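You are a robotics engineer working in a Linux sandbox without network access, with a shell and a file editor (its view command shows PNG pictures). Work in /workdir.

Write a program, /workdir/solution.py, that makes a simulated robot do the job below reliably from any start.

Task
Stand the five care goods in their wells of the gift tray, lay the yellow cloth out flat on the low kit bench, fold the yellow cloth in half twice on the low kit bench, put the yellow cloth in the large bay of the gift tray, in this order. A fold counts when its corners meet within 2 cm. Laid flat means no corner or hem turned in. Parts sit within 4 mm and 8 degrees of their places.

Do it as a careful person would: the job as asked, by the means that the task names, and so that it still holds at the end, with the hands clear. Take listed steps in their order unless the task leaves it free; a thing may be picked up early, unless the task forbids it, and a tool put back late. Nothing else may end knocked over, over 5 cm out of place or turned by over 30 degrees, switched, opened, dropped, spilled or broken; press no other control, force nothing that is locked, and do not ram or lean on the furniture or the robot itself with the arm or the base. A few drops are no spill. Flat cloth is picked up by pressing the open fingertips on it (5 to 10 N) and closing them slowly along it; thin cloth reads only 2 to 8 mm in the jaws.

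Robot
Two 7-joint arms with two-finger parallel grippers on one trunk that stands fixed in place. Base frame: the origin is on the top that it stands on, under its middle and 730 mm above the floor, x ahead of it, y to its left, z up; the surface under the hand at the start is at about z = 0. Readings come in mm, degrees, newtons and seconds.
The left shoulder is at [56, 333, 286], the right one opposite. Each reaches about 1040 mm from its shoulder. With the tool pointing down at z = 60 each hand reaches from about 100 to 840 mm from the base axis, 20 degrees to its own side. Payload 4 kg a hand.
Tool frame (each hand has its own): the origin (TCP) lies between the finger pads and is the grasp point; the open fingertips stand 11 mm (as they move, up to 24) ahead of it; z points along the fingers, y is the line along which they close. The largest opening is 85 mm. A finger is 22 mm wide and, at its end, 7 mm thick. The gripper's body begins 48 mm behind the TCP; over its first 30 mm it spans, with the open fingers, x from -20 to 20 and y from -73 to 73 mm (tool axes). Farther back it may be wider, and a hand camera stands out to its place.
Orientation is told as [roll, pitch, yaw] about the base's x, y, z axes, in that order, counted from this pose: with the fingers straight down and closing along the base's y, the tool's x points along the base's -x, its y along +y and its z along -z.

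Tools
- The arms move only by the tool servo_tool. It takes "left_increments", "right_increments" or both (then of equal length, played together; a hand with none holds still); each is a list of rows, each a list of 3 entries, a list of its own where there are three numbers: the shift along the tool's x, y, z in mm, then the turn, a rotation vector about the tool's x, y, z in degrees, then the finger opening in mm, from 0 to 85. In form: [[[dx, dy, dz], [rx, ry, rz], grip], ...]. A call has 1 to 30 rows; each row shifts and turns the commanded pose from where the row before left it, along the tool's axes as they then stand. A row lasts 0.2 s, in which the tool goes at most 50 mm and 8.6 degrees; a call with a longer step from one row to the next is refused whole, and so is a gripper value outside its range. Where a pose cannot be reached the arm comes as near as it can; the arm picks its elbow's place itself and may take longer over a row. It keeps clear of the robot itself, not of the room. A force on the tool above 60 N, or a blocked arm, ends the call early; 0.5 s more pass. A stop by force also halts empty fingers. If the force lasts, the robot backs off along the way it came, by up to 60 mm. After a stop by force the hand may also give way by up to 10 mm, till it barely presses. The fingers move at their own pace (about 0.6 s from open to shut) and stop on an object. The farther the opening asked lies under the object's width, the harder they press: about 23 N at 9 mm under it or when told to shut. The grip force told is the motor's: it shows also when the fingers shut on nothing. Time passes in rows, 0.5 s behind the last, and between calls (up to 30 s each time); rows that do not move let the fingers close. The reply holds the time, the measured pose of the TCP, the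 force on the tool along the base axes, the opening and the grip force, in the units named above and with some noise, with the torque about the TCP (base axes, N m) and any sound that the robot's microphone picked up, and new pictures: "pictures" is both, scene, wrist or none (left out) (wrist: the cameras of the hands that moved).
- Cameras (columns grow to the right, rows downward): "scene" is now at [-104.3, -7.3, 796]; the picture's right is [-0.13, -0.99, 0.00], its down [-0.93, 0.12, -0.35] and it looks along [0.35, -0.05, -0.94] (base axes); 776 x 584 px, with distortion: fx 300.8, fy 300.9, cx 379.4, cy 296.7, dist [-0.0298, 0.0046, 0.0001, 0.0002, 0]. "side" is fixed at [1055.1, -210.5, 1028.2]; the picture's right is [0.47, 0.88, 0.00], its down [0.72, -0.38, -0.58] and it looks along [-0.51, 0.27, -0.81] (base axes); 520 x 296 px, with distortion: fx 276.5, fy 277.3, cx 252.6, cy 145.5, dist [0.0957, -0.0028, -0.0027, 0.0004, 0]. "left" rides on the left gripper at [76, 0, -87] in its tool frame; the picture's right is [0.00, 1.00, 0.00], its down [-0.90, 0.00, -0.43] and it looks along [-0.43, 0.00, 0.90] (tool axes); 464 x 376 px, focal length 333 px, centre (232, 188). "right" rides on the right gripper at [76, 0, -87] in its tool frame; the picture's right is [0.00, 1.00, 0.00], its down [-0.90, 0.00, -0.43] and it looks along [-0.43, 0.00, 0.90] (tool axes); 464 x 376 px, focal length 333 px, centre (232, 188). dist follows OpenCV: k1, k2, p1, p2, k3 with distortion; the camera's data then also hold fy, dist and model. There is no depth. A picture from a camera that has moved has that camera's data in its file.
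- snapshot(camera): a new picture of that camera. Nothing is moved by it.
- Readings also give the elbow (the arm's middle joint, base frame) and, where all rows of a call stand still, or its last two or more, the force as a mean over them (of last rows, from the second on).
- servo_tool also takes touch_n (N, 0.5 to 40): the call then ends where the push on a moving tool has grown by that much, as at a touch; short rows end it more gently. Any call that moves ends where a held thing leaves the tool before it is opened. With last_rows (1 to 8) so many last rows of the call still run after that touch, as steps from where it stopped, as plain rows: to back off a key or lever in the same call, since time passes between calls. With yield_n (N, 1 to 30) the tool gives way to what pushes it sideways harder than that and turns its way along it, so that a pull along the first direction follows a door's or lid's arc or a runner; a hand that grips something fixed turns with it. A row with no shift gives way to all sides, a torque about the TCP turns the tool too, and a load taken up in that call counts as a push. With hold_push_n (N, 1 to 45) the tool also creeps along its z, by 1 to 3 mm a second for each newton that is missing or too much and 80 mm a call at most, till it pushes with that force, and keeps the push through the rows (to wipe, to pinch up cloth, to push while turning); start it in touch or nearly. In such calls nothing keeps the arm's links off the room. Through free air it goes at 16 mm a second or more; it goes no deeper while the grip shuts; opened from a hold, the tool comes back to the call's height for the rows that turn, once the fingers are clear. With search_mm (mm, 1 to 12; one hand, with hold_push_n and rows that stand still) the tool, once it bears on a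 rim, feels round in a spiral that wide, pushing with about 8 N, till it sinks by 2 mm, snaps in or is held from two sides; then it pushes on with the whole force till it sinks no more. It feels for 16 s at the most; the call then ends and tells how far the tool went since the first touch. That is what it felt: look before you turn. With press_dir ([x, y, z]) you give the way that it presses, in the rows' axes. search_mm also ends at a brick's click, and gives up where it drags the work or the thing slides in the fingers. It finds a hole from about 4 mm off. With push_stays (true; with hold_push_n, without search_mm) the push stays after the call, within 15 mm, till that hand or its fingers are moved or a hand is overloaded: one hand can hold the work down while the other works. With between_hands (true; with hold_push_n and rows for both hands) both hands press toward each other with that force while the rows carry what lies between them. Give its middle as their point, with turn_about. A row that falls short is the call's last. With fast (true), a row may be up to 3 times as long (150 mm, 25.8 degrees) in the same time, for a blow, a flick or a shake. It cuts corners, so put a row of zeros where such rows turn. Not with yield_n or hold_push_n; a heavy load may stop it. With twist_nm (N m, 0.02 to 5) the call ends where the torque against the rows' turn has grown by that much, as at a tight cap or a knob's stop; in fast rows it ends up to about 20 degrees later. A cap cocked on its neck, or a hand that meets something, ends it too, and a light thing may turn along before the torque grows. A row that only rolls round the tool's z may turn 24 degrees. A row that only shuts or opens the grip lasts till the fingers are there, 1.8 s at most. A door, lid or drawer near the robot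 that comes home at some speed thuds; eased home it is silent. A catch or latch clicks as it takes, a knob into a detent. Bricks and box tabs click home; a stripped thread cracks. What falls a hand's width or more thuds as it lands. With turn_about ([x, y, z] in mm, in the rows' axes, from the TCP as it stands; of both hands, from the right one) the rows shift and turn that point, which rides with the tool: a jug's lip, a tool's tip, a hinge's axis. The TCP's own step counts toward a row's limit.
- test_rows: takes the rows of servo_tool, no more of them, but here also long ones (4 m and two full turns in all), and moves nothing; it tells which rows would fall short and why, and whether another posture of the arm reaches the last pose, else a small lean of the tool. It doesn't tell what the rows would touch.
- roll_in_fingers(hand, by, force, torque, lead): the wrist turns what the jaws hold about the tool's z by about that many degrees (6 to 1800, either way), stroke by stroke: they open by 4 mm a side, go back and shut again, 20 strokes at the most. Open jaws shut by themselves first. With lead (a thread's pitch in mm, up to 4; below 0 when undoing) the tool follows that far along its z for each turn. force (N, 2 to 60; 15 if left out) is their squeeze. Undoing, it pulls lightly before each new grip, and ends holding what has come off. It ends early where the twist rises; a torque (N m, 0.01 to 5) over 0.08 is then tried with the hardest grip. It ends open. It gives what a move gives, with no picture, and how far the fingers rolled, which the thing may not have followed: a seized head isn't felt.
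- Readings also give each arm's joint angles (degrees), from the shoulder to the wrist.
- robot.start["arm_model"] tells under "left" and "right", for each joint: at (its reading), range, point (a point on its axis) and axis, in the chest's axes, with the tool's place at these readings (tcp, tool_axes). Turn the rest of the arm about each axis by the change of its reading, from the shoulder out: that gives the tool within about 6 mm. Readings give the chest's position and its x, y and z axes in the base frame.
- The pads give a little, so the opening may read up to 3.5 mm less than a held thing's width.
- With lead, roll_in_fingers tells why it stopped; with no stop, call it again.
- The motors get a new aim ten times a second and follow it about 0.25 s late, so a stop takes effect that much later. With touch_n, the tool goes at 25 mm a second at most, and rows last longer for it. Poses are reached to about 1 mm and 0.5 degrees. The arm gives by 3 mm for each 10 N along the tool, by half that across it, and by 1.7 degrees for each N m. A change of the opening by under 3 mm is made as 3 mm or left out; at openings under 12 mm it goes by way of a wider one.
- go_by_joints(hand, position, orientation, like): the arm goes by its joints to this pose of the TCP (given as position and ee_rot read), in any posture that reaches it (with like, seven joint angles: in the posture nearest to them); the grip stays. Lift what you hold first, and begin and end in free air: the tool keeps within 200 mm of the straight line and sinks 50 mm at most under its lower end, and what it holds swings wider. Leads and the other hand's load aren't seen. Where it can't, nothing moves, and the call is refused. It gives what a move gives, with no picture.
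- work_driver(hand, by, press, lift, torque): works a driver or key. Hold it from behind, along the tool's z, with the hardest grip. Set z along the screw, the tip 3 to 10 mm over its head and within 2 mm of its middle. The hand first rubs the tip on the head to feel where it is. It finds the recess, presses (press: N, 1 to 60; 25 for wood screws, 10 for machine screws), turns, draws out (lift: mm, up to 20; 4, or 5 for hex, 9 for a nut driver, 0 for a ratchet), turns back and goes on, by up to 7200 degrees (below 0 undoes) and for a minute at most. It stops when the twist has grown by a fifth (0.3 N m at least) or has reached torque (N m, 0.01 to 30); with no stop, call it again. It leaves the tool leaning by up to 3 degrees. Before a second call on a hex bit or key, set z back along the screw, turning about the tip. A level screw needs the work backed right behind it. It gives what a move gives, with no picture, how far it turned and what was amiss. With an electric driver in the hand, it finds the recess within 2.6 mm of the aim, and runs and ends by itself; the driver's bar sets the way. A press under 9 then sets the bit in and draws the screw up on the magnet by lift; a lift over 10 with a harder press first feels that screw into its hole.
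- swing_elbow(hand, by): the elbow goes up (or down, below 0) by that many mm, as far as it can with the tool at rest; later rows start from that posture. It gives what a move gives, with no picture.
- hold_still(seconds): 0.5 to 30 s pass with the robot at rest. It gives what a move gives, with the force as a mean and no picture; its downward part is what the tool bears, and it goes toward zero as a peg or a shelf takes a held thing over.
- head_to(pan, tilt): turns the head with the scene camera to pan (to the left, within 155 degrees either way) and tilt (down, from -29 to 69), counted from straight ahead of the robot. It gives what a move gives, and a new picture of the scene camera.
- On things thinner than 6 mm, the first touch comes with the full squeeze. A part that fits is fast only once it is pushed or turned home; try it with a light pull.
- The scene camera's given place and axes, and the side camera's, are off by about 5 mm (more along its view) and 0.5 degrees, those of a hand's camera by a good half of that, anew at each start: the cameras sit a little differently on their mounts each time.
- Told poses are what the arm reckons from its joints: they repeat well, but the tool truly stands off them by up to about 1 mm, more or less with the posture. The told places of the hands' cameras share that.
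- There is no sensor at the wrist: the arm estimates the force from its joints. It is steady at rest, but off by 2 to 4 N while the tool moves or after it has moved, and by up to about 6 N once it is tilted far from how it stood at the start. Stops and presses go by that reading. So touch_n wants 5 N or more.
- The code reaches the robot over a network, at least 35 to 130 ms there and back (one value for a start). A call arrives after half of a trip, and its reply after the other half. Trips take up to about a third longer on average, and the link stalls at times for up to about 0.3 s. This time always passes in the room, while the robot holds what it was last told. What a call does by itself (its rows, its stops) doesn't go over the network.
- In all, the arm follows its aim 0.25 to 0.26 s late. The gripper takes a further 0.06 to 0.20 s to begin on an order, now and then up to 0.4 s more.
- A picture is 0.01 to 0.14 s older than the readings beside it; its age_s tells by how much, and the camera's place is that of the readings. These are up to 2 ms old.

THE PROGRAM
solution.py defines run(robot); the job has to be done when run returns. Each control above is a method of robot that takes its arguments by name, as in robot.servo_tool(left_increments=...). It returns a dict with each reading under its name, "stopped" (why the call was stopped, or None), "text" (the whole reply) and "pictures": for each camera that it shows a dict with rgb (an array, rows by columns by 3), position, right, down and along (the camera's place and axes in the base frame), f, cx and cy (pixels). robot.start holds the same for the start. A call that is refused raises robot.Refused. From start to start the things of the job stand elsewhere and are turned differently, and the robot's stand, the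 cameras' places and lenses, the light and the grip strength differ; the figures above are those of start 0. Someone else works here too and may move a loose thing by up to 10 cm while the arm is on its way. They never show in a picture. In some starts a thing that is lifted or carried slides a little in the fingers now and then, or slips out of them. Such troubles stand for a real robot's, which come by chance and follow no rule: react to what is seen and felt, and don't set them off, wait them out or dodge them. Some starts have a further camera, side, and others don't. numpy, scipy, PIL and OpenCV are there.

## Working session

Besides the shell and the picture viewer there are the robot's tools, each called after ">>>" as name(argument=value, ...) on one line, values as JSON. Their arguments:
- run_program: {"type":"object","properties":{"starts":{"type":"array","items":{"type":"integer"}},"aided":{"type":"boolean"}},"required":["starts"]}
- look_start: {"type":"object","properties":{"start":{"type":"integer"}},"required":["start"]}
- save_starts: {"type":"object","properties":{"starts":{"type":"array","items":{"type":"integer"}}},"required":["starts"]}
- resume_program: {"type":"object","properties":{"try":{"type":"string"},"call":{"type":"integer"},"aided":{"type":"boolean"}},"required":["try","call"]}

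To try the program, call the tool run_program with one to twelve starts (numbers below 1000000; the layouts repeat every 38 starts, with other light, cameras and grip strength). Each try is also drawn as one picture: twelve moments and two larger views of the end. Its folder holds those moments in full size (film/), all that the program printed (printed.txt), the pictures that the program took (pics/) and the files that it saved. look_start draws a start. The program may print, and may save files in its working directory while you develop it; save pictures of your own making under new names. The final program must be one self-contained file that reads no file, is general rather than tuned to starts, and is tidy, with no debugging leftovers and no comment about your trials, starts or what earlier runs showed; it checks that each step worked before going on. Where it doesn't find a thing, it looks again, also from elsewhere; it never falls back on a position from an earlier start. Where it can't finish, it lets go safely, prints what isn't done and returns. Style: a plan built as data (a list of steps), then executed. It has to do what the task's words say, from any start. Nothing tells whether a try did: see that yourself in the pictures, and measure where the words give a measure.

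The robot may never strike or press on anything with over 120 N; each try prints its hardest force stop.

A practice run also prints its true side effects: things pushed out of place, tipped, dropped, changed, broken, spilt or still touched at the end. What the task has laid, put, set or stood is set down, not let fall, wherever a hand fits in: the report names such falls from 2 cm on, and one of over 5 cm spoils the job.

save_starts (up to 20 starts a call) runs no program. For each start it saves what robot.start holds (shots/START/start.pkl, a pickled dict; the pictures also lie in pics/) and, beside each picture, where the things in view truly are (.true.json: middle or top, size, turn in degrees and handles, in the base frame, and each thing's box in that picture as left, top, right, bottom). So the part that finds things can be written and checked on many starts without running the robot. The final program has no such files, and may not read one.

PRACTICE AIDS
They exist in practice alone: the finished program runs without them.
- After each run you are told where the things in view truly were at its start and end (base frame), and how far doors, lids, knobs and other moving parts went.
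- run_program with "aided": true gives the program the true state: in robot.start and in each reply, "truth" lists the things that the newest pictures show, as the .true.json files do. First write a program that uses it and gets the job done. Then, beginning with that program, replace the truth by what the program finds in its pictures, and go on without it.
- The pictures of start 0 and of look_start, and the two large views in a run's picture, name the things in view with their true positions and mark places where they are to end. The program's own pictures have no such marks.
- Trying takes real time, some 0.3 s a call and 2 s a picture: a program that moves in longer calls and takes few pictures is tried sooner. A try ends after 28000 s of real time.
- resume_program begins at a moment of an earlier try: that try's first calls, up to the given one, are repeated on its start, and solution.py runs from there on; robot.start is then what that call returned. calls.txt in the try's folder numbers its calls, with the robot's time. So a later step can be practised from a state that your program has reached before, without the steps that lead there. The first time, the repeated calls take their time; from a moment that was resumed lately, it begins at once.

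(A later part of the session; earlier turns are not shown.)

```bash
cd /workdir; cat dev/cloth.py
```

```text
# ---------------------------------------------------------------- handling the cloth

# xy is where the fingers meet. If anchored, the finger that lies toward `across` stays where it was set down.
Pinch = namedtuple('Pinch', 'xy across width anchored')
# length is what hangs under the fingers; gap is what the hands are drawn apart to, turning in line with each other.
# grip is how the cloth is taken: 'pinch' for the top layer, 'gather' for two layers, 'nip' for a raised edge.
Hold = namedtuple('Hold', 'pinches forward length gap lean splay grip tilt', defaults=(None, 0, 0, 'pinch', 0))
# Where cloth is laid: its middle, the height there, the headings it may be drawn along, how far it is dragged, what it is lifted over.
Spot = namedtuple('Spot', 'centre floor angles drags over lean', defaults=(0, None, (150, 100, 60), 0, 0))
Stance = namedtuple('Stance', 'centre angle gap z lean twist', defaults=(0,))
Plan = namedtuple('Plan', 'carry pinches pick lift lay')
SIGN = {'left': 1, 'right': -1}
SKIM = 4.5
BOTH_HANDS = np.array([395.0, -45.0, 0.0])


def leaning(toward, angle):
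    """The turn that moves the hand's body toward a direction."""
    return turn(angle * at(left_of(toward), 0))


def hem_pinch(tip, side, width, inset):
    along = tip.sides[side]
    return Pinch(tip.point + (width + 9) * along + inset * (1, -1)[side] * left_of(along), heading(along), width, True)


def blend(a, b, count):
    return [Stance(*(u + (v - u) * (k + 1) / count for u, v in zip(a, b))) for k in range(count)]


class Carry:
    """One or two hands that hold the cloth, as a pair; a stance's angle is the heading from the right to the left one."""

    def __init__(self, yaws, twists, forward, splay):
        self.hands, self.yaws, self.twists, self.forward, self.splay = list(yaws), yaws, twists, forward, splay

    def pose(self, hand, stance):
        out = SIGN[hand] * way(stance.angle)
        yaw = stance.angle + self.yaws[hand] + (stance.twist - 1) * self.twists[hand]
        R = leaning(way(stance.angle + self.forward), stance.lean) @ leaning(out, self.splay) @ rpy(0, 0, yaw)
        return at(stance.centre + out * stance.gap / 2, stance.z) - tip_length(0) * R[:, 2], R

    def paths(self, stances):
        return {hand: [self.pose(hand, stance) for stance in stances] for hand in self.hands}


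class Handler:
    """Looks at the cloth, draws it along the bench, picks it up and lays it down."""

    def __init__(self, arms, bench):
        self.arms, self.bench = arms, bench
        self.where, self.centre, self.misses = None, None, 0

    def choose_place(self):
        """Picks the free part of the bench that both hands reach."""
        self.where, self.bench.heap = self.bench.heap and self.bench.heap.p[:2], None
        grid = Chart(BOTH_HANDS[:2], 120, 0, 5).points.reshape(-1, 3)
        self.centre = grid[(np.minimum(self.room(grid), 230) - 0.6 * np.linalg.norm(grid - BOTH_HANDS, axis=1)).argmax(), :2]
        return self.room(at(self.centre, 0)[None])[0] > SIDE / 4

    def room(self, points):
        """How far points on the bench lie from its edges, the things on it and the robot's own feet."""
        feet = [np.linalg.norm(points[:, :2] - foot[:2], axis=1) - 110 for foot in (*self.arms.shoulder.values(), np.zeros(2))]
        return np.min([self.bench.top.inset(points), *feet] + [solid.distance(points) for solid in self.bench.solids()], 0)

    def ground(self, xy):
        """The height of what lies under a place."""
        levels = np.arange(0, 100, 1.0)
        filled = np.min([solid.distance(np.array([at(xy, z) for z in levels])) for solid in self.bench.solids()], 0) < 0.5
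        return levels[filled].max(initial=0)

    def park(self, hand):
        arms = self.arms
        p, home = arms.pose(hand)[0], (arms.shoulder[hand] + [280, SIGN[hand] * 240, -60], rpy(0, 0, 180 + 30 * SIGN[hand]))
        if np.linalg.norm(p - home[0]) > 20:
            arms.go({hand: [(at(p, max(p[2], 135)),), (*home, 85)]})
        if np.linalg.norm(arms.pose(hand)[0] - home[0]) > 40:
            log('PARK by joints')
            arms.go_by_joints(hand, *home)
        arms.straighten(hand)

    def clear_hands(self):
        """Opens the fingers, low down if they hold something, and takes both hands out of the way."""
        arms = self.arms
        for hand in HANDS:
            p = arms.pose(hand)[0]
            if arms.grip[hand] == 0 and self.holding([hand]):
                arms.go({hand: [(at(p, 12),)]}, step=5, touch_n=6)
                arms.go({hand: [(None, None, min(arms.width(hand) + 20, 85)), (None,)]})
        for hand in HANDS:
            self.park(hand)
        return all(arms.pose(hand)[0][2] > 120 for hand in HANDS)

    def glance(self, pan):
        """Where the head camera sees the cloth, or None."""
        self.arms.now = self.arms.robot.head_to(pan=pan, tilt=62)
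        self.bench.note_heap([View(self.arms.now['pictures']['scene'])], self.bench.top.p, 720)
        heap, self.bench.heap = self.bench.heap, None
        return heap and heap.p[:2]

    def see(self, distance=420, floor=0):
        """Finds the cloth and takes its outline."""
        self.park('right')
        for pan in (0, 0, 25, -25, 50):
            where = self.glance(pan) if self.where is None else self.where
            if where is None:
                continue
            log('  SEE', where)
            sheet = Sheet(self.bench.look(at(where, floor), distance, 15, (-115, 0, 115)), where, floor)
            keep(self.arms, self.bench, sheet, where)
            self.where = sheet.middle if sheet.share > 0.04 else None
            if self.where is not None and np.linalg.norm(sheet.middle - where) < (90 if sheet.whole else 30):
                log('SHEET', int(100 * sheet.share), sheet.middle, oc(self.arms))
                return sheet
        return None

    def route(self, carry, pick, angle, hold, spot, drag):
        """The stances that lift the cloth till it hangs, and those that then lay it down by drawing it forward."""
        forward, length = way(angle + carry.forward), hold.length
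        start, gap = spot.centre - forward * (length / 2 + drag + 15 * bool(hold.gap)), hold.gap or pick.gap * (1.005 if hold.grip == 'gather' else 1.015)
        low = pick._replace(z=45 if hold.gap else min(length + 25, 280), lean=pick.lean * (hold.grip != 'nip'))
        profile = ((0, length + 35, 0), (5, length + 10, 0), (0.6 * drag + 15, length - 24, 0.1),
                   (length + drag - 40, 30, 0.8), (length + drag, 6 + 0.25 * hold.lean, 1))
        lay = [Stance(start + s * forward, angle, gap, spot.floor + z, spot.lean + (hold.lean - spot.lean) * share) for s, z, share in profile]
        high = lay[0]._replace(centre=start if spot.over or not gap else spot.centre, gap=gap - 15 * bool(hold.gap), z=length + 35 + spot.over)
        lift = blend(low, high, 2 + int(abs(angle - pick.angle) / 20) + 2 * bool(spot.over))
        if spot.over:
            lift = [stance._replace(z=min(2 * stance.z - low.z, high.z)) for stance in lift]
        return [low] + lift, lay

    def margin(self, carry, stances, hold, spot):
        """How much room the arms and the laid cloth have on a route; below 0 it can't be taken."""
        arms, paths, worst = self.arms, carry.paths(stances), 30
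        for hand, poses in paths.items():
            rolls = np.unwrap([arms.posture(hand, *pose).roll for pose in poses], period=360)
            worst = min(worst, 162 - np.abs(rolls).max(), *(arms.ease(hand, *pose, passing=True) for pose in poses))
            if worst < 0:
                return worst
            worst = min(worst, 20 + clearance(hand_balls(16 if hold.grip == 'nip' else 40, 0), poses, self.bench.solids()).min() * 5)
        if len(paths) == 2:
            worst = min(worst, *(3 * arms.apart(*poses) for poses in zip(paths['left'], paths['right'])))
        end, forward = stances[-1], way(stances[-1].angle + carry.forward)
        cloth = [at(end.centre - back * forward + side * (end.gap / 2 + 30) * way(end.angle), 0)
                 for back in np.linspace(-20, hold.length + 30, 5) for side in (-1, 0, 1)]
        if spot.floor:
            return min(worst, *(np.linalg.norm(stance.centre - arms.shoulder['left'][:2]) / 2 - 57 for stance in stances))
        return min(worst, self.room(np.array(cloth)).min() / 2 + 3)

    def plan(self, hold, spot):
        """Chooses the hands, how they are turned and which way the cloth is laid: (worth, Plan or None)."""
        best, pair = (0, None), len(hold.pinches) == 2
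        orders = [dict(zip(order, hold.pinches)) for order in itertools.permutations(HANDS, len(hold.pinches))]
        for pinches in orders:
            places = np.array([pinches[hand].xy for hand in HANDS if hand in pinches])
            angle = 90 + wrap(heading(places[0] - places[-1]) - 90) if pair else hold.forward
            if pair and abs(angle - 90) > 115:
                continue
            pick = Stance(places.mean(0), angle, np.linalg.norm(places[0] - places[-1]), self.ground(places[0]) + 0.2 * hold.tilt, hold.tilt, 1)
            twists = {h: wrap(p.across - angle - 180 * (h == 'left')) * bool(hold.gap) for h, p in pinches.items()}
            forwards = (90, -90) if hold.forward is None else (math.copysign(90, wrap(hold.forward - angle)) * pair,)
            for forward, *flips in itertools.product(forwards, *[(90, -90)] * len(pinches)):
                carry = Carry({h: p.across + flip - angle for (h, p), flip in zip(pinches.items(), flips)}, twists, forward, hold.splay)
                if any(self.arms.ease(hand, *carry.pose(hand, pick)) < 0 for hand in pinches):
                    continue
                ends = [a - forward + k for a in spot.angles or range(0, 360, 15) for k in (-360, 0, 360)]
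                ends = [end for end in ends if (abs(end - 90) <= 90 if pair else abs(end - angle) < 270)]
                for end, drag in itertools.product(sorted(ends, key=lambda end: abs(end - angle)), spot.drags):
                    bias = (1 if 'left' in pinches else 0.5) / (1 + abs(end - angle) / 200) * drag
                    if 10 * bias > best[0]:
                        lift, lay = self.route(carry, pick, end, hold, spot, drag)
                        worth = bias * min(self.margin(carry, [pick] + lift + lay, hold, spot), 10)
                        best = (worth, Plan(carry, pinches, pick, lift, lay)) if worth > best[0] else best
        log('  plan', best[0], best[1] and [list(best[1][1]), round(best[1][2].angle), round(best[1][4][0].angle), best[1][0].forward, round(np.linalg.norm(best[1][4][0].centre-best[1][4][-1].centre)-hold.length)])
        return best

    def touch(self, hands):
        self.arms.go({h: [(at(self.arms.pose(h)[0], 10),)] for h in hands}, step=4, touch_n=6)

    def slide_fingers(self, widths, anchors, force):
        """Slides the pressing fingertips to new openings; an anchor is the side of the finger that keeps its place."""
        rows = {}
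        for hand, width in widths.items():
            before = self.arms.grip[hand]
            steps = [before] + [before + (width - before) * share for share in (0, 0.3, 0.6, 1, 1)]
            rows[hand] = [[[0, anchors[hand] * (a - b) / 2, tip_length(a) - tip_length(b)], [0, 0, 0], b] for a, b in zip(steps, steps[1:])]
        self.arms.play(rows, hold_push_n=force)

    def take(self, plan, anchors, hold, top):
        """Takes hold of the cloth, coming down from the height top, and lifts it a little; true if the grip is sound."""
        arms, (carry, pinches, pick) = self.arms, plan[:3]

        def over(hand, z):
            p, R = carry.pose(hand, pick)
            return p - z * R[:, 2] - anchors[hand] * pinches[hand].width / 2 * R[:, 1] * [1, 1, -1], R, pinches[hand].width
        for hand in HANDS:
            if hand not in pinches:
                self.park(hand)
                continue
            p, R, width = over(hand, top + 65)
            here = arms.pose(hand)[0]
            aside = at(-way(pick.angle) * max(0, 220 - pick.gap), 0) * (hand == 'right' and len(pinches) == 2)
            arms.go({hand: [(at(here, max(here[2], 135)),), (p + aside, R, width), (p,)]})
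        for z in (top + 4, top):
            arms.go({h: [over(h, z), (None,)] for h in pinches}, step=25)
        if hold.grip == 'gather':
            loose, closed = pinches
            self.gather(plan, closed, 15, 2)
            arms.go({closed: [carry.pose(closed, pick._replace(z=SKIM + 15, gap=pick.gap - 2))]}, step=10)
            self.gather(plan, loose, 28, 6)
            if WATCH: stage(arms, 'shut', 'wrist', pinches)
            if not 2.3 < arms.width(loose) < 7:
                return False
        else:
            self.touch(pinches)
            self.nip(plan) if hold.grip == 'nip' else self.slide_fingers(dict.fromkeys(pinches, 0), anchors, 8)
        arms.go(carry.paths([pick._replace(z=pick.z + 45)]), step=15)
        return self.holding(pinches, 2.2 - 0.3 * self.misses if hold.grip == 'nip' else 0.5)

    def gather(self, plan, hand, part, over):
        """Pushes two layers up into a tent, then shuts on it without pressing, so that the lower one isn't held back."""
        arms = self.arms
        self.touch([hand])
        z0 = arms.pose(hand)[0][2]  #DBG
        self.slide_fingers({hand: part}, {hand: 0}, 9)
        if WATCH and hand == plan.carry.hands[0]: stage(arms, 'pressed', 'wrist', plan.pinches)
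        grazing = raised(arms.pose(hand), over)
        zs = [arms.pose(hand)[0][2] - z0]  #DBG
        for by in (4, 0):
            arms.go({hand: [raised(grazing, by)]})
            zs.append(arms.pose(hand)[0][2] - grazing[0][2])  #DBG
        log('  graze', z0, np.array(zs), arms.width(hand))
        if WATCH and hand == plan.carry.hands[0]: stage(arms, 'part', 'wrist', plan.pinches)
        arms.go({hand: [(None, None, w) for w in np.linspace(part, 0, 2 + part // 7)] + [(None,)]})

    def nip(self, plan):
        """Shuts leaning fingers on a raised edge; the lower one skims the bench, the upper one comes straight down."""
        arms, hand = self.arms, plan.carry.hands[0]
        arms.go({hand: [raised(arms.pose(hand), 2.5)]})
        (p, R), width = arms.pose(hand), arms.grip[hand]
        step = R[:, 1] * [1, 1, -1] * np.sign(R[2, 1])
        arms.go({hand: [(p + step * (width - max(w, 4)) / 2 - UP, R, w) for w in np.linspace(width, 0, 7)] + [(None,)]})

    def holding(self, hands, thickness=0.5):
        return all(self.arms.width(hand) > thickness for hand in hands)

    def let_go(self, plan, anchors, pressing, lifted=True, pulls=None):
        """Opens the fingers, either smoothing the pinched ridge out or just over the cloth, and draws the hands back."""
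        arms, hands = self.arms, plan.carry.hands
        if pressing:
            if not lifted:
                arms.go(plan.carry.paths([plan.pick._replace(z=plan.pick.z + SKIM)]), step=10)
            self.touch(hands)
            self.slide_fingers({h: plan.pinches[h].width + 4 for h in hands}, anchors, 6)
< truncated lines 256-374 >
...razed', strokes)
            arms.go({hand: [(None,)] * 18}, hold_push_n=7)
        else:
            self.touch(strokes)
            arms.go({h: [(None,), (None,), (arms.pose(h)[0] + shifts[h],)] + [(None,)] * 15 * bool(floor) for h in strokes}, step=3, hold_push_n=7)
        show(arms, '  wiped', strokes)
        arms.go({h: [raised(arms.pose(h), 9), (None, None, 22), raised(arms.pose(h), 20), raised(arms.pose(h), 110)] for h in strokes}, step=25)
        return True

    def press(self, hand, force, **options):
        self.touch([hand])
        self.arms.go({hand: [(None,)] * 5}, hold_push_n=force, **options)


def middles_of(corners):
    return (corners + np.roll(corners, 1, 0)) / 2


class Folder(Handler):
    """Lays the cloth flat, folds it and puts it in the tray."""
    # How far inside the loose edge and how wide the tries at the second fold pinch.
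    GATHERS = ((17.5, 46), (17.5, 44), (15.5, 44))

    def __init__(self, arms, bench):
        super().__init__(arms, bench)
        self.sheet = self.short = self.crease = self.spine = self.loose = None
        self.setbacks, self.chance = -1, np.random.default_rng(1)

    def lift_and_lay(self, hold, top, over=0):
        """Hangs the cloth from a hold and lays it in the middle of the bench; false if no arm can."""
        spot = Spot(self.centre, drags=(60,), over=over)
        plan = self.plan(hold, spot)[1]
        if plan:
            self.relay(hold, spot, plan, top)
        return bool(plan)

    def hang(self, a, b):
        """Hangs the cloth from two pinches at its edge and draws that taut, so that what is tucked in drops out."""
        gap = max(SIDE - 2 * a.width - 7, np.linalg.norm(a.xy - b.xy))
        return self.lift_and_lay(Hold((a, b), heading(-left_of(b.xy - a.xy)), SIDE - 25, gap), 22)

    def peel(self, xy, outward):
        """Hangs the cloth from one place of its top layer."""
        tilt = np.interp(np.linalg.norm(xy - self.arms.shoulder['left'][:2]), (150, 250), (20, 0))
        away = heading(xy - self.arms.shoulder['left'][:2]) if tilt else heading(outward)
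        return self.lift_and_lay(Hold((Pinch(xy, away + 90, 36, False),), away, 1.25 * SIDE, tilt=tilt), 40, 15)

    def draw_out(self, sheet, tip):
        return self.tow(tip, self.tow_path(sheet, tip.inner(27)))

    def iron(self, sheet, corner):
        """Holds the cloth down with one hand and strokes a corner out with the other."""
        out, reach = unit(corner - sheet.middle), min(2 * sheet.blunt(corner) + 25, 110)
        return any(self.wipe([(corner - reach * out, out, reach - 7), (corner - (reach + far) * out, -out, 0)], held=True) for far in (170, 220, 270))

    def square(self, sheet, allowed):
        """Pulls the shorter diagonal of a skewed cloth out; false if it needs none or can't be reached."""
        a, b = min(sheet.corners[::2], sheet.corners[1::2], key=lambda ends: np.linalg.norm(ends[0] - ends[1]))
        lack = math.sqrt(2) * SIDE - np.linalg.norm(a - b)
        log('  lack', lack)
        self.short = unit(b - a) if self.short is None else self.short
        out = unit(b - a)
        return lack > allowed and self.wipe([(b - 30 * out, out, lack / 2 + 2), (a + 30 * out, -out, lack / 2 + 2)], 22)

    def moves(self, sheet, stalled, tows):
        """What may open the cloth further: (merit, place, action)."""
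        doubled = sheet.share < 0.6 and (stalled or self.loose is not None)
        grasp = ((38, 8), (36, 5), (42, 11))[stalled % 3] if doubled else ((44, 13), (50, 15), (48, 14))[stalled % 3]
        cloth, count = sheet.chart.points[sheet.mask > 0][:, :2], len(sheet.ring)
        pairs = list(itertools.permutations(sheet.tips, 2))
        pairs += [(tip, sheet.partner(tip, sign * far))[::sign] for tip in sheet.tips for sign in (1, -1) for far in (205, 235)]
        for a, b in pairs:
            chord = b.point - a.point
            between = [tip for tip in sheet.tips if 0 < (tip.index - a.index) % count < (b.index - a.index) % count]
            chance = ((0.13 + a.worth ** 2) * (0.13 + b.worth ** 2) * np.prod([1 - tip.worth for tip in between])
                      * np.interp(np.mean((cloth - a.point) @ left_of(chord) < 0), (0.1, 0.45), (1, 0.1))
                      * np.interp(np.linalg.norm(chord), (150, 170, SIDE + 10, SIDE + 30), (0, 1, 1, 0.15)))
            pinches = hem_pinch(a, 0, *grasp), hem_pinch(b, 1, *grasp)
            astray = max(sheet.outside(pinch.xy + k * pinch.width / 2 * way(pinch.across)) for pinch in pinches for k in (-1, 1))
            chance *= np.interp(astray, (-2, 6), (1, 0))
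            if chance > 0.008:
                log('   pair', a.point, b.point, round(100 * chance))
                yield 1.6 * chance, (a.point + b.point) / 2, functools.partial(self.hang, *pinches)
        for tip in sheet.tips:
            yield 0.01 + (0.04 + 0.6 * tip.worth) * (tows and sheet.share < 0.55), tip.point, functools.partial(self.draw_out, sheet, tip)
            merit = (0.012 + 0.01 * tip.worth) * (100 if stalled % 6 == 5 and sheet.share < 0.85 else 1)
            yield merit, tip.point, functools.partial(self.peel, tip.inner(24), -sum(tip.sides))
        yield 0.001, sheet.middle, functools.partial(self.peel, sheet.middle, sheet.middle)

    def open_further(self, sheet, stalled, tows, tried):
        """Makes the most promising move that is in reach; places just tried count less, the folded cloth's open side more."""
        moves = []
        for merit, place, action in self.moves(sheet, stalled, tows):
            merit *= 0.3 ** sum(np.linalg.norm(place - old) < 25 for old in tried[-3:]) * self.chance.uniform(1, 1 + 0.5 * (stalled > 1))
            moves.append((merit if self.loose is None else merit * 10 ** (unit(place - sheet.middle) @ self.loose), place, action))
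        self.short = self.loose = None
        for merit, place, action in sorted(moves, key=lambda move: -move[0]):
            log('  try', action.func.__name__, round(100 * merit))
            if action():
                tried.append(place)
                return

    def curl(self, sheet, corner):
        """How high a corner's tip stands, with a closer look where the pictures don't tell."""
        out = unit(corner - sheet.middle)
        height = tip_height(sheet.views, corner, out)
        if height is None:
            height = tip_height(sheet.views + self.bench.look(at(corner, 0), 300, 22, (-115, 0, 115)), corner, out)
        log('  curl', corner, height)
        return height or 0

    def mend(self, sheet, history):
        """Strokes out a corner that is turned up, or turns the cloth over for one that stays tucked under."""
        corner = max(sheet.corners, key=lambda corner: sheet.blunt(corner) + 0.8 * sheet.flaw(corner))
        if sheet.blunt(corner) > 14 and self.curl(sheet, corner) < 10:
            history.append('tucked')
            if 'tucked' not in history[-4:-1] or sheet.blunt(corner) > 36:
                return False
            log('  try turn_over')
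            history.clear()
            return self.turn_over(sheet, corner)
        history.append('stroked')
        log('  try iron', history)
        return history[-3:] != ['stroked'] * 3 and self.iron(sheet, corner)

    def lay_flat(self):
        self.setbacks += 1
        best, stalled, stretches, tried, history = 0, 0, 0, [], []
        self.short = None
        for count in range(12):
            sheet = self.sheet = self.see()
            if not sheet:
                return False
            best, stalled = (sheet.share, 0) if sheet.share > best + 0.02 else (max(sheet.share, best - 0.03), stalled + 1)
            flaw, misfit = max(map(sheet.flaw, sheet.corners)), sheet.misfit(SIDE - 8, SIDE - 8)
            log(' misfit', np.array(misfit), np.array(list(map(sheet.flaw, sheet.corners))), stalled)
            spread = sheet.share > 0.885
            if spread and misfit[0] < 16 + stalled and max(misfit[1:]) < 14 and flaw < 15 + 2 * stalled:
                if self.square(sheet, 9 + 6 * stretches):
                    stretches += 1
                    continue
                spread = self.first_fold(sheet, self.short) and self.bench.top.inset(np.pad(sheet.corners, ((0, 0), (0, 1)))).min() > 0
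                if spread and flaw < 11 + 1.5 * stalled and misfit[1] < 8 + min(stalled + history.count('stroked'), 4):
                    return True
            if not (spread and self.mend(sheet, history)):
                self.open_further(sheet, stalled, count < 2 and not self.setbacks, tried)
                history.append('hung')
                stretches = 0
        return False

    def halvings(self, sheet, offset=0):
        """The four holds on or ahead of a middle line of the flat cloth; the part that lies forward ends underneath."""
        middles = middles_of(sheet.corners)
        for a, b in zip(middles, np.roll(middles, 2, 0)):
            line = unit(b - a)
            pinches = tuple(Pinch(p + offset * left_of(line), heading(line) + 90, 40, False) for p in (a + 14 * line, b - 14 * line))
            yield Hold(pinches, heading(line) + 90, SIDE / 2 - 10 + abs(offset), lean=25)

    def turn_over(self, sheet, corner):
        """Lays the cloth down doubled, with most of it upside down, so that the next hang brings a corner's underside up."""
        spot = Spot(self.centre)
        options = [(*self.plan(hold, spot), hold) for hold in self.halvings(sheet, -SIDE / 4) if (corner - sheet.middle) @ way(hold.forward) < 0]
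        _, plan, hold = max(options, key=lambda option: option[0])
        if plan:
            self.relay(hold, spot, plan)
            self.short, self.loose = None, -way(plan.lay[0].angle + plan.carry.forward)
        return bool(plan)

    def first_fold(self, sheet, under):
        """The hold, spot and plan for the first fold, or None; the corner toward `under` is to end inside the packet."""
        options, spot = [], Spot(self.centre, angles=(75, 105))
        for hold in self.halvings(sheet):
            worth, plan = self.plan(hold, spot)
            if plan:
                fit = under @ way(hold.forward - 45)
                options.append((min(worth, 500) + worth / 100 + 1000 * abs(fit) + 300 * fit, hold, spot, plan))
        return max(options, key=lambda option: option[0])[1:] if options else None

    def folded(self, length, floor=0):
        """Looks at the cloth; true if its layers lie on each other as a rectangle of this length and half its side."""
        self.sheet = self.see(200 + length / 2, floor)
        if self.sheet: log(' misfit', np.array(self.sheet.misfit(length, SIDE / 2)), np.array(list(map(self.sheet.flaw, self.sheet.corners))))
        slack = self.setbacks + 4 * (length == SIDE)
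        return bool(self.sheet) and all(np.less(self.sheet.misfit(length, SIDE / 2), np.array([11, 16, 13]) + slack))

    def fold_once(self):
        """Folds so that a corner that curls up is hidden; the ends of the short diagonal are the ones that curl."""
        sheet = self.sheet
        ways = [unit(corner - sheet.middle) for corner in sheet.corners]
        curls = [self.curl(sheet, corner) + 4 * abs(out @ self.short) for corner, out in zip(sheet.corners, ways)]
        hold, spot, plan = self.first_fold(sheet, ways[np.argmax(curls)])
        log('  under', np.array(curls), round(ways[np.argmax(curls)] @ way(hold.forward - 45), 1))
        self.crease = way(plan.lay[0].angle + plan.carry.forward)
        self.loose = -self.crease
        self.relay(hold, spot, plan)
        return self.folded(SIDE)

    def fold_again(self):
        """Takes the halved cloth across its middle, with the hands back to back, and lays it down doubled."""
        for inset, width in self.GATHERS:
            corners, middles = self.sheet.corners, middles_of(self.sheet.corners)
            k = (middles @ self.crease).argmin()
            loose, crease, line = middles[k], middles[k - 2], unit(middles[k - 2] - middles[k])
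            # Layers that have slid along each other lengthen the loose edge; the pinch follows the upper one.
            slid = np.clip(0.4 * (np.linalg.norm(corners[k] - corners[k - 1]) - SIDE + 3), 0, 2)
            across = heading(line) + 90
            pinches = Pinch(loose + inset * line - slid * way(across), across, width, False), Pinch(crease - 7 * line, across, 46, False)
            hold, spot = Hold(pinches, None, SIDE / 2 - 14, lean=25, splay=3, grip='gather'), Spot(self.centre)
            plan = self.plan(hold, spot)[1]
            if not plan:
                break
            if self.relay(hold, spot, plan, 24):
                self.spine = way(plan.lay[0].angle + plan.carry.forward)
                self.loose = unit(-self.spine - np.sign(line @ way(plan.pick.angle)) * way(plan.lay[0].angle))
                return self.folded(SIDE / 2)
            if (inset, width) == self.GATHERS[-1]:
                break
            sheet = self.see(350)
            if not sheet or sheet.share < 0.4:
                break
            self.wipe([(sheet.middle + 115 * out, out, 3 + max(0, 0.49 - sheet.share) * SIDE) for out in (left_of(line), -left_of(line))], 22)
            if not self.folded(SIDE):
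                break
            log('STEP fold_again retry'); log('STEP fold_once True')
        return False

    def pack(self):
        """Takes the packet by the middle of its raised spine and draws it over the rim into the bay."""
        self.bench.note_wells()
        for _ in range(3):
            p, R = self.bench.tray
            corners = Sheet(self.sheet.views, self.sheet.middle, 11).corners
            middles = middles_of(corners)
            k = (middles @ self.spine).argmax()
            inward = left_of(unit(corners[k] - corners[k - 1]))
            hold = Hold((Pinch(middles[k] + 17 * inward, heading(inward), 30, True),), heading(-inward), SIDE / 2 - 12, lean=25, grip='nip', tilt=12)
            spot = Spot((p + R @ [-6, 35, 0])[:2], Tray.FLOOR, [heading(R[:, 0])], (62,), 80, 38)
            plan = self.plan(hold, spot)[1]
            if not plan:
                break
            if self.relay(hold, spot, plan, 10):
                self.loose = way(heading(self.loose) + heading(R[:, 0]) - heading(self.spine))
                return self.in_bay()
            if not self.folded(SIDE / 2):
                break
        return False

    def in_bay(self):
        """Pats the packet's loose corner down and checks that it lies folded within the bay."""
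        neat = self.folded(SIDE / 2, Tray.FLOOR)
        if self.sheet and self.sheet.share < 0.28:
            corner = self.sheet.corners[(self.sheet.corners @ self.loose).argmax()]
            out = unit(corner - self.sheet.middle)
            if self.wipe([(corner - 14 * out, out, 0)], floor=Tray.FLOOR + 3):
                neat = self.folded(SIDE / 2, Tray.FLOOR)
        if not neat:
            return False
        p, R = self.bench.tray
        return np.abs((self.sheet.corners - p[:2]) @ R[:2, :2] - [0, 35]).max() < 102
```

```bash
cd /workdir; sed -n 254,378p dev/cloth.py
```

```text
            self.touch(hands)
            self.slide_fingers({h: plan.pinches[h].width + 4 for h in hands}, anchors, 6)
            if pulls:
                arms.go({h: [(None,), (arms.pose(h)[0] + pulls[h],)] for h in hands}, step=5, hold_push_n=6)
        else:
            arms.go({h: [(None,) if lifted else raised(plan.carry.pose(h, plan.pick), 4), (None, None, 26), (None,)] for h in hands}, step=15)
        end = plan.lay[-1] if lifted else plan.pick
        arms.go({h: [backed(arms.pose(h), 20), (at(arms.pose(h)[0], 100), plan.carry.pose(h, end._replace(lean=end.lean / 3))[1])] for h in hands}, step=25)
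        if len(hands) == 2:
            (p, _), (q, _) = map(arms.pose, HANDS)
            arms.go({'right': [(q + unit(q - p) * max(0, 230 - np.linalg.norm(q - p)),)]})

    def relay(self, hold, spot, plan, top=14):
        """Picks the cloth up, lets it hang and lays it down; true if it stayed in the fingers."""
        arms, (carry, pinches, pick, lift, lay) = self.arms, plan
        anchors = {h: p.anchored * np.sign(carry.pose(h, pick)[1][:2, 1] @ way(p.across)) for h, p in pinches.items()}
        log(' HOLD', 1, [np.round(p.xy).tolist() for p in hold.pinches]); log('  plan', list(pinches), round(pick.angle), round(lay[0].angle), carry.forward)
        if not self.take(plan, anchors, hold, top):
            show(arms, '  MISSED', pinches)
            self.misses += 1
            self.let_go(plan, anchors, hold.grip != 'nip', False)
            return False
        self.misses = 0
        arms.go(carry.paths(lift), step=25)
        if hold.gap and self.holding(pinches):
            arms.go(carry.paths([lift[-1]._replace(gap=hold.gap)]), step=2.5, touch_n=7)
            lay = [stance._replace(gap=np.linalg.norm(arms.pose('left')[0] - arms.pose('right')[0])) for stance in lay]
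            # The corners dangle under the outer fingers; landing inward sweeps them out.
            lay[-1:] = [lay[-1]._replace(z=21)] * 2 + [lay[-1]._replace(z=z, gap=lay[-1].gap - slack) for z, slack in ((16, 4), (11, 12), (5, 20))]
        show(arms, '  up', pinches)
        for _ in range(3):
            if not arms.go(carry.paths(lay[:1] * 3 + lay[1:]), step=25):
                break
        show(arms, '  laid', pinches)
        held = self.holding(pinches)
        pulls = {h: at(28 * way(lay[0].angle + carry.forward) + 10 * SIGN[h] * way(lay[0].angle), 0) for h in pinches if hold.gap}
        self.let_go(plan, anchors, not hold.lean and not spot.floor, pulls=pulls)
        self.where = spot.centre
        return held

    def tow_path(self, sheet, xy):
        """A curve along which a point of the cloth draws the rest after it to the free middle of the bench."""
        t = np.linspace(0, 1, 13)[:, None, None]
        vias = Chart((xy + self.centre) / 2, 320, 0, 40).points[..., :2].reshape(-1, 2)
        ends = self.centre + 165 * circle(18)
        paths = (1 - t) ** 2 * xy + 2 * t * (1 - t) * np.repeat(vias, len(ends), 0) + t ** 2 * np.tile(ends, (len(vias), 1))
        trail = [np.tile(sheet.middle, (paths.shape[1], 1))]
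        for points in paths[1:]:
            lag = np.linalg.norm(points - trail[-1], axis=1, keepdims=True)
            trail.append(points + (trail[-1] - points) * np.minimum(1, max(150, np.linalg.norm(xy - sheet.middle)) / lag))
        lead = paths - trail
        lags, angles = np.linalg.norm(lead, axis=-1), np.degrees(np.unwrap(np.arctan2(lead[..., 1], lead[..., 0]), axis=0))
        hand, cloth = (self.room(np.pad(np.reshape(p, (-1, 2)), ((0, 0), (0, 1)))).reshape(lags.shape) for p in (paths, trail))
        length = np.linalg.norm(np.diff(paths, axis=0), axis=-1).sum(0)
        worth = (np.minimum(cloth, 190).mean(0) - 0.7 * np.linalg.norm(trail[-1] - self.centre, axis=1) - 0.15 * np.abs(length - 620)
                 - 400 * np.maximum(0.85 - lags.min(0) / lags[0], 0) - 5 * np.maximum(70 - hand[2:].min(0), 0))
        for k in np.argsort(-worth)[:400:4]:
            yield paths[:, k], angles[:, k]

    def tow(self, tip, paths):
        """Presses on a corner and draws it along the first of the paths that an arm can follow."""
        arms, outward = self.arms, heading(-sum(tip.sides))
        for (points, angles), hand, flip in itertools.product(paths, HANDS, (0, 180)):
            yaws = outward + flip + angles - angles[0] + np.linspace(0, 1, len(angles)) * wrap(angles[0] - outward)
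            poses = [(at(xy, 25), rpy(0, 0, yaw)) for xy, yaw in zip(points, yaws)]
            if (min(arms.ease(hand, *pose) for pose in poses) > 1 and clearance(hand_balls(22, 22), poses, self.bench.solids()).min() > 0
                    and np.abs(np.diff([arms.posture(hand, *pose).roll for pose in poses])).max() < 180):
                break
        else:
            return False
        log(' HOLD', 1, np.round(points[::3]).tolist()); log('  plan tow', hand, angles[[0, -1]])
        self.park(HANDS[hand == 'left'])
        here = arms.pose(hand)[0]
        arms.go({hand: [(at(here, max(here[2], 135)),), (at(points[0], 110), poses[0][1], 22), (at(points[0], 42),), (None,)]})
        self.touch([hand])
        arms.go({hand: [(at(p, arms.pose(hand)[0][2]), R) for p, R in poses[:1] + poses]}, step=16, angle=6, hold_push_n=7)
        show(arms, '  towed', [hand])
        arms.go({hand: [raised(arms.pose(hand), 15), raised(arms.pose(hand), 90)]}, step=25)
        self.where = points[-1] - 150 * way(angles[-1])
        return True

    def strokes(self, lines, width, floor=0):
        """For lines (start, way, length), the hands to draw along them and their poses at both ends; None if out of reach."""
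        arms, options = self.arms, []

        def stroke(hand, line, flip):
            start, along, length = line
            away = start - arms.shoulder[hand][:2]
            lean = np.interp(np.linalg.norm(away), (150, 280), (28, 0))
            R = leaning(unit(away), lean) @ rpy(0, 0, heading(away) + 2 * flip if lean else heading(along) + flip + 90)
            return [(at(start + far * along, floor + 14 + 0.1 * lean) - tip_length(width) * R[:, 2], R) for far in (0, length)]
        for hands, *flips in itertools.product(itertools.permutations(HANDS, len(lines)), *[range(0, 360, 90)] * len(lines)):
            strokes = dict(zip(hands, map(stroke, hands, lines, flips)))
            room = min(clearance(hand_balls(width, width), [raised(pose, -9) for pose in poses], self.bench.solids()).min() for poses in strokes.values())
            apart = arms.apart(*(strokes[h][0] for h in HANDS)) / 2 if len(hands) == 2 else 99
            ease = min(*(arms.ease(h, *pose) for h in hands for pose in strokes[h]), apart, 10 * room)
            options.append((min(ease, 10 - 3 * bool(flips[0] % 180)) + ease / 100, strokes))
        ease, strokes = max(options, key=lambda option: option[0])
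        log(' HOLD', 1, np.round([l[0] for l in lines]).tolist()); log('  plan wipe', ease)
        return strokes if ease > 1 else None

    def wipe(self, lines, width=0, floor=0, held=False):
        """Presses and draws the hands along their lines; if held, the second holds the cloth fast and the first only grazes it."""
        arms, strokes = self.arms, self.strokes(lines, width, floor)
        if not strokes:
            return False
        for hand in sorted(HANDS, key=strokes.__contains__):
            if hand not in strokes:
                self.park(hand)
                continue
            here, (p, R) = arms.pose(hand)[0], strokes[hand][0]
            arms.go({hand: [(at(here, max(here[2], 135)),), (at(p, 135), R, width), (p + 12 * UP,)]})
        arms.go({h: poses[:1] for h, poses in strokes.items()}, step=12)
        shifts = {h: poses[1][0] - poses[0][0] for h, poses in strokes.items()}
        if held:
            hand, holder = strokes
            self.press(holder, 18, push_stays=True)
            self.press(hand, 6)
            p = arms.pose(hand)[0] + 4 * UP
            arms.go({hand: [(p,), (None,), (p + shifts[hand],)]}, step=4)
            show(arms, '  grazed', strokes)
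            arms.go({hand: [(None,)] * 18}, hold_push_n=7)
        else:
            self.touch(strokes)
            arms.go({h: [(None,), (None,), (arms.pose(h)[0] + shifts[h],)] + [(None,)] * 15 * bool(floor) for h in strokes}, step=3, hold_push_n=7)
```

```bash
cd /workdir; cat dev/sheet.py dev/main.py dev/dbg.py
```

```text
# ---------------------------------------------------------------- seeing the cloth

SIDE = 295.0


class Tip(namedtuple('Tip', 'index point sides worth')):
    """A point of the outline with the ways of its two sides; its worth is the chance that it is a bare, flat corner."""

    def inner(self, depth):
        return self.point + depth * unit(sum(self.sides))


def left_of(v):
    return np.array([-v[1], v[0]])


def fit_line(points):
    """A point on the line through these points, its direction (first to last) and their spread about it."""
    middle = points.mean(0)
    _, spread, axes = np.linalg.svd(points - middle, full_matrices=False)
    return middle, axes[0] * math.copysign(1, axes[0] @ (points[-1] - points[0])), spread[1] / math.sqrt(len(points))


def meeting(a, b):
    return a[0] + a[1] * ((b[0] - a[0]) @ left_of(b[1])) / (a[1] @ left_of(b[1]) + 1e-9)


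def relief(views, chart, levels):
    """For each point of the chart, the height at which the grain in the pictures agrees best."""
    grains, scores = [], []
    for view in views:
        grain = np.log(view.rgb[..., :2].sum(-1) + 8)
        grain = cv2.GaussianBlur(grain, (0, 0), 0.8) - cv2.GaussianBlur(grain, (0, 0), 3)
        grains.append(grain / np.sqrt(cv2.GaussianBlur(grain * grain, (0, 0), 3) + 0.004 ** 2) * view.clear)
    for z in levels:
        laid = []
        for view, grain in zip(views, grains):
            lens = np.column_stack([np.diag([*view.focal, 0])[:, :2], [*view.centre, 1]])
            plane = np.column_stack([[0, chart.step, 0], [chart.step, 0, 0], at(chart.origin, z) - view.eye])
            laid.append(cv2.warpPerspective(grain, lens @ view.axes @ plane, chart.points.shape[:2], flags=cv2.INTER_LINEAR | cv2.WARP_INVERSE_MAP))
        own = sum(grain * grain for grain in laid)
        scores.append(cv2.GaussianBlur(sum(laid) ** 2 - own, (0, 0), 3.5) / (cv2.GaussianBlur(own, (0, 0), 3.5) + 0.05))
    scores = np.array(scores)
    best = scores[1:-1].argmax(0) + 1
    a, b, c = (np.take_along_axis(scores, (best + k)[None], 0)[0] for k in (-1, 0, 1))
    return np.interp(best + np.clip(0.5 * (a - c) / np.minimum(a - 2 * b + c, -1e-6), -1, 1), np.arange(len(levels)), levels)


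def cloth_in(view):
    """The chance of cloth at each pixel, with the pale sheen on its ridges filled in."""
    chance = view.colour('cloth')
    disc = cv2.getStructuringElement(cv2.MORPH_ELLIPSE, (11, 11))
    closed = cv2.morphologyEx(((chance > 0.4) | (view.clear == 0)).astype(np.uint8), cv2.MORPH_CLOSE, disc)
    pale = (view.tint[..., 2] > 0.1) & (view.tint[..., 1] < 0.17)
    patches = cv2.findContours((closed | pale) * view.clear, cv2.RETR_EXTERNAL, cv2.CHAIN_APPROX_NONE)[0]
    return np.maximum(chance, cv2.erode(cv2.fillPoly(0 * closed, patches, 1), np.ones((5, 5))))


def tip_height(views, corner, outward):
    """How high the very tip of a corner stands, from its parallax; None unless two of the views show it."""
    chart, tips, slopes = Chart(corner, 40, 0, 0.5), [], []
    for view in views:
        patch = largest_patch(sample(view.colour('cloth'), view.project(chart.points)) > 0.5)
        ring = chart.place(patch) if patch is not None else np.zeros((1, 2))
        far = (ring - corner) @ outward
        tip = ring[far > far.max() - 1.5].mean(0)
        if -32 < far.max() < 30 and view.shows(view.project(np.array([at(tip + 3 * d, 0) for d in circle(8)]))).all():
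            tips.append(tip @ outward)
            slopes.append((tip - view.eye[:2]) @ outward / view.eye[2])
    return np.polyfit(slopes, tips, 1)[0] + 1 if len(tips) > 1 and np.ptp(slopes) > 0.2 else None


class Sheet:
    """The cloth as it lies: the outline that all the pictures agree on, anticlockwise, and the tips on it."""
    STEP = 2.0

    def __init__(self, views, middle, floor=0):
        self.views, self.floor, self.chart = views, floor, Chart(middle, 300, floor + 2, 1.25)
        yellow, shown = 1.0, False
        for view in views:
            uv = view.project(self.chart.points)
            yellow = np.minimum(yellow, np.where(view.shows(uv), sample(cloth_in(view), uv), 1))
            shown |= view.shows(uv)
        mask = cv2.morphologyEx(((yellow > 0.4) & shown).astype(np.uint8), cv2.MORPH_CLOSE, np.ones((3, 3)))
        patch = largest_patch(mask)
        self.share = 0 if patch is None else cv2.contourArea(patch) * self.chart.step ** 2 / SIDE ** 2
        if self.share < 0.04:
            return
        self.mask = cv2.fillPoly(0 * mask, [patch], 1)
        self.middle = self.chart.points[self.mask > 0].mean(0)[:2]
        self.whole = bool(shown[cv2.dilate(self.mask, np.ones((9, 9))) > 0].all())
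        ring = self.chart.place(patch)
        ring = ring[::-1] if cv2.contourArea(ring.astype(np.float32), True) < 0 else ring
        ring = sum(np.roll(ring, k, 0) for k in (-1, 0, 1)) / 3
        along = np.concatenate([[0], np.cumsum(np.linalg.norm(np.diff(ring, axis=0), axis=1))])
        self.ring = np.column_stack([np.interp(np.arange(0, along[-1], self.STEP), along, c) for c in ring.T])
        self.tips = sorted(self.find_tips(), key=lambda tip: -tip.worth)

    def stretch(self, index, start, end):
        """The outline from start to end millimetres on from one of its points."""
        steps = np.arange(0, abs(end - start) + 1, self.STEP) * math.copysign(1, end - start) + start
        return self.ring[(index + np.rint(steps / self.STEP).astype(int)) % len(self.ring)]

    def height(self):
        """The height of each point of the chart over what the cloth lies on."""
        height = relief(self.views, self.chart, self.floor + np.arange(-6, 52, 1.5))
        beside = cv2.dilate(self.mask, np.ones((31, 31))) > cv2.dilate(self.mask, np.ones((13, 13)))
        return height - np.clip(np.median(height[beside]), self.floor - 3, self.floor + 3)

    def near(self, xy, radius):
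        """The part of the chart that is cloth and lies within radius of a point."""
        return (np.linalg.norm(self.chart.points[..., :2] - xy, axis=-1) < radius) & (self.mask > 0)

    def partner(self, tip, far):
        """A stand-in for the next corner: it continues the edge as that runs so far along the outline from a tip."""
        middle, along, _ = fit_line(self.stretch(tip.index, 0.88 * far, 1.12 * far))
        return Tip((tip.index + int(far / self.STEP)) % len(self.ring), middle + 50 * along, [-along, -along], 0)

    def outside(self, xy):
        return -cv2.pointPolygonTest(self.ring.astype(np.float32), tuple(map(float, xy)), True)

    def find_tips(self):
        ahead, behind = (np.roll(self.ring, k, 0) - self.ring for k in (-8, 8))
        turned = np.degrees(np.arctan2(behind[:, 1] * ahead[:, 0] - behind[:, 0] * ahead[:, 1], (ahead * behind).sum(1))) % 360
        for index in np.flatnonzero((turned < 140) & (turned <= np.min([np.roll(turned, k) for k in range(-7, 8)], 0))):
            lines = [fit_line(self.stretch(index, sign * 5, sign * 38)) for sign in (1, -1)]
            point = meeting(*lines)
            blunt = np.linalg.norm(self.stretch(index, -10, 10) - point, axis=1).min()
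            point = point if blunt < 8 else self.ring[index]
            skew, rough = abs(angle_between(lines[0][1], lines[1][1]) - 88), max(lines[0][2], lines[1][2])
            low, high = np.median(self.height[self.near(point, 22)]), np.percentile(self.height[self.near(point, 45)], 75)
            doubt = 0.07 * skew + 0.7 * rough + 0.25 * max(low, 2) + 0.1 * max(high, 2) - 4.6
            log('   tip', point, round(skew), rough, low, high, round(100 / (1 + math.exp(doubt))))
            yield Tip(index, point, [line[1] for line in lines], 1 / (1 + math.exp(doubt)))

    def corners(self):
        """The corners, anticlockwise, of the four straight lines that fit the outline best."""
        box = cv2.boxPoints(cv2.minAreaRect(self.ring.astype(np.float32))).astype(float)
        box = box[::-1] if cv2.contourArea(box.astype(np.float32), True) < 0 else box
        for _ in range(3):
            sides = [(a, unit(b - a), np.linalg.norm(b - a)) for a, b in zip(box, np.roll(box, -1, 0))]
            nearest = np.argmin([np.abs((self.ring - a) @ left_of(along)) for a, along, _ in sides], 0)
            lines = []
            for k, (a, along, length) in enumerate(sides):
                points = self.ring[(nearest == k) & (np.abs((self.ring - a) @ along - length / 2) < 0.42 * length)]
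                lines.append(fit_line(points) if len(points) > 5 else (a, along))
            box = np.array([meeting(lines[k - 1], lines[k]) for k in range(4)])
        return box

    def flaw(self, corner):
        """How high the cloth stands near a corner."""
        near = self.near(corner, 60) & (cv2.erode(self.mask, np.ones((5, 5))) > 0)
        return np.percentile(self.height[near], 90) if near.any() else 99

    def blunt(self, corner):
        """How far the outline falls short of a corner."""
        return np.linalg.norm(self.ring - corner, axis=1).min()

    def misfit(self, length, width):
        """How far the outline is from a rectangle of this size, in millimetres."""
        sides = np.linalg.norm(self.corners - np.roll(self.corners, -1, 0), axis=1)
        sizes = min(np.abs(sides - np.tile(size, 2)).max() for size in ((length, width), (width, length)))
        missing = max(map(self.blunt, self.corners))
        quad = self.corners.astype(np.float32)
        astray = max(abs(cv2.pointPolygonTest(quad, tuple(point), True)) for point in self.ring[::3])
        return sizes, missing, astray


# ---------------------------------------------------------------- the job

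# If a step fails, the job goes back to the step named as its fallback; with none it goes on, and with GIVE_UP it ends.
Step = namedtuple('Step', 'name action fallback')
GIVE_UP = 'give up'
PATIENCE = 1400


def plan_job(bench, packer, folder):
    flat = 'lay the cloth out flat'
    return [Step('find the tray', bench.survey, GIVE_UP),
            Step('stand the goods in their wells', packer.fill_wells, None),
            Step('find room for the cloth', folder.choose_place, None),
            Step(flat, folder.lay_flat, flat),
            Step('fold the cloth once', folder.fold_once, flat),
            Step('fold the cloth a second time', folder.fold_again, flat),
            Step('put the cloth in the large bay', folder.pack, flat),
            Step('see that the goods still stand in their wells', packer.check_wells, None)]


def attempt(action, robot):
    try:
        return bool(action())
    except (robot.Refused, ArithmeticError, ValueError, IndexError, KeyError, cv2.error) as trouble:
        import traceback; log('TROUBLE', traceback.format_exc())  #DBG
        print('Interrupted:', trouble)
        return False


def run(robot):
    arms = Arms(robot)
    bench = Bench(arms)
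    folder = Folder(arms, bench)
    plan = plan_job(bench, Packer(arms, bench), folder)
    names, done, index = [step.name for step in plan], set(), 0
    while index < len(plan):
        step = plan[index]
        worked = attempt(step.action, robot)
        report(arms, step, worked)  #DBG
        if worked:
            done.add(step.name)
        else:
            attempt(folder.clear_hands, robot)
        if worked or not step.fallback:
            index += 1
        elif step.fallback == GIVE_UP or arms.now['clock'] > PATIENCE:
            break
        else:
            index = names.index(step.fallback)
            done.difference_update(names[index:])
    attempt(folder.clear_hands, robot)
    left = [name for name in names if name not in done]
    print('Not done: ' + '; '.join(left) + '.' if left else 'The job is done.')
    print(*REPORT)  #DBG

import time as _time
_T0 = _time.time()
def log(*a):
    with open('log.txt', 'a') as f:
        f.write(' '.join(str(np.round(x, 1).tolist()) if isinstance(x, (np.ndarray, float, np.floating)) else str(x) for x in a) + '\n')
def show(b, tag, hands=HANDS):
    L = b.now
    log(tag, f"t{L['clock']:.0f}/{_time.time()-_T0:.0f}", *[f"|{h[0]} {np.round(L[h+'_position']).astype(int).tolist()} {np.round(L[h+'_ee_rot']).astype(int).tolist()} F{np.round(L[h+'_wrist_force']).astype(int).tolist()} w{L[h+'_gripper_width']} g{L[h+'_grip_force']:.0f}" for h in hands], (L['stopped'] or '')[:60])
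def truth(b, name='yellow cloth'):
    for t in b.now.get('truth', []):
        if t['name'] == name: return t
def oc(b):
    t = truth(b)
    return (np.array(t['own_corners']).astype(int).tolist(), t['lies_open']) if t else None
NAMES={'tin':'tin of table wax','bottle':'small oil bottle','dauber':'turned wax dauber','stick':'blue filler stick','block':'red rubbing block'}
def err(bench,name,p,R):
    t=truth(bench.arms,NAMES[name])
    if p is None: return []
    return [p, round(lean_of(-R))]+(['err',p-t['centre'],t['tilt']] if t else [])

_play = Arms.play
def _traced(self, rows, pictures=None, **o):
    r = _play(self, rows, pictures, **o); L = self.now
    _traced.n += -(-len(next(iter(rows.values()))) // 30)
    with open('trace.txt', 'a') as f:
        f.write(f"{_traced.n} t{L['clock']:.0f} " + ' '.join(f"|{h[0]} {np.round(L[h+'_position']).astype(int).tolist()} {np.round(L[h+'_ee_rot']).astype(int).tolist()} F{np.round(L[h+'_wrist_force']).astype(int).tolist()} w{L[h+'_gripper_width']} q{np.round(L[h+'_joint angles']).astype(int).tolist()}".replace(', ', ',') for h in rows) + f" {list(o) or ''} {list(L['pictures']) or ''} {(L['stopped'] or '')[:90]}\n")
    return r
_traced.n = 0
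Arms.play = _traced

def dump(arms, move, held, mount, t):
    import pickle
    with open('held.pkl', 'ab') as f:
        pickle.dump(dict(name=move.name, held=held, mount=mount.copy(), truth=t, pic=arms.now['pictures']['left'], pose=arms.pose('left'), width=arms.width('left')), f)

def keep(arms, bench, sheet, where):
    import pickle
    with open('sheets.pkl', 'ab') as f:
        pickle.dump(dict(views=[v.raw for v in sheet.views], mount=bench.mount.copy(), where=where, floor=sheet.floor, truth=truth(arms), clock=arms.now['clock']), f)

WATCH = False
REPORT = []
def report(arms, step, ok):
    n = step.action.__name__
    log('STEP', n, ok, arms.now['clock'], _traced.n)
    k = dict(fill_wells='G', lay_flat='L', fold_once='A', fold_again='B', pack='P', check_wells='C').get(n)
    if not k: return
    t = truth(arms); v = int(arms.now['clock'])
    if k in 'ABP':
        v = ''
        if t and 'own_corners' in t:
            C = np.array(t['own_corners']); D = np.sort(np.linalg.norm(C[:, None] - C, axis=-1), axis=1); v = round(D[:, 1 if k == 'A' else 3].max())
    REPORT.append(f"{k}{v}{'' if ok else '!'}")
def stage(arms, tag, pics='scene', hands=HANDS):
    arms.play({h: [[[0, 0, 0], [0, 0, 0], arms.grip[h]]] for h in hands}, pictures=pics)
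    log('>', tag, oc(arms), [arms.width(h) for h in hands])
```

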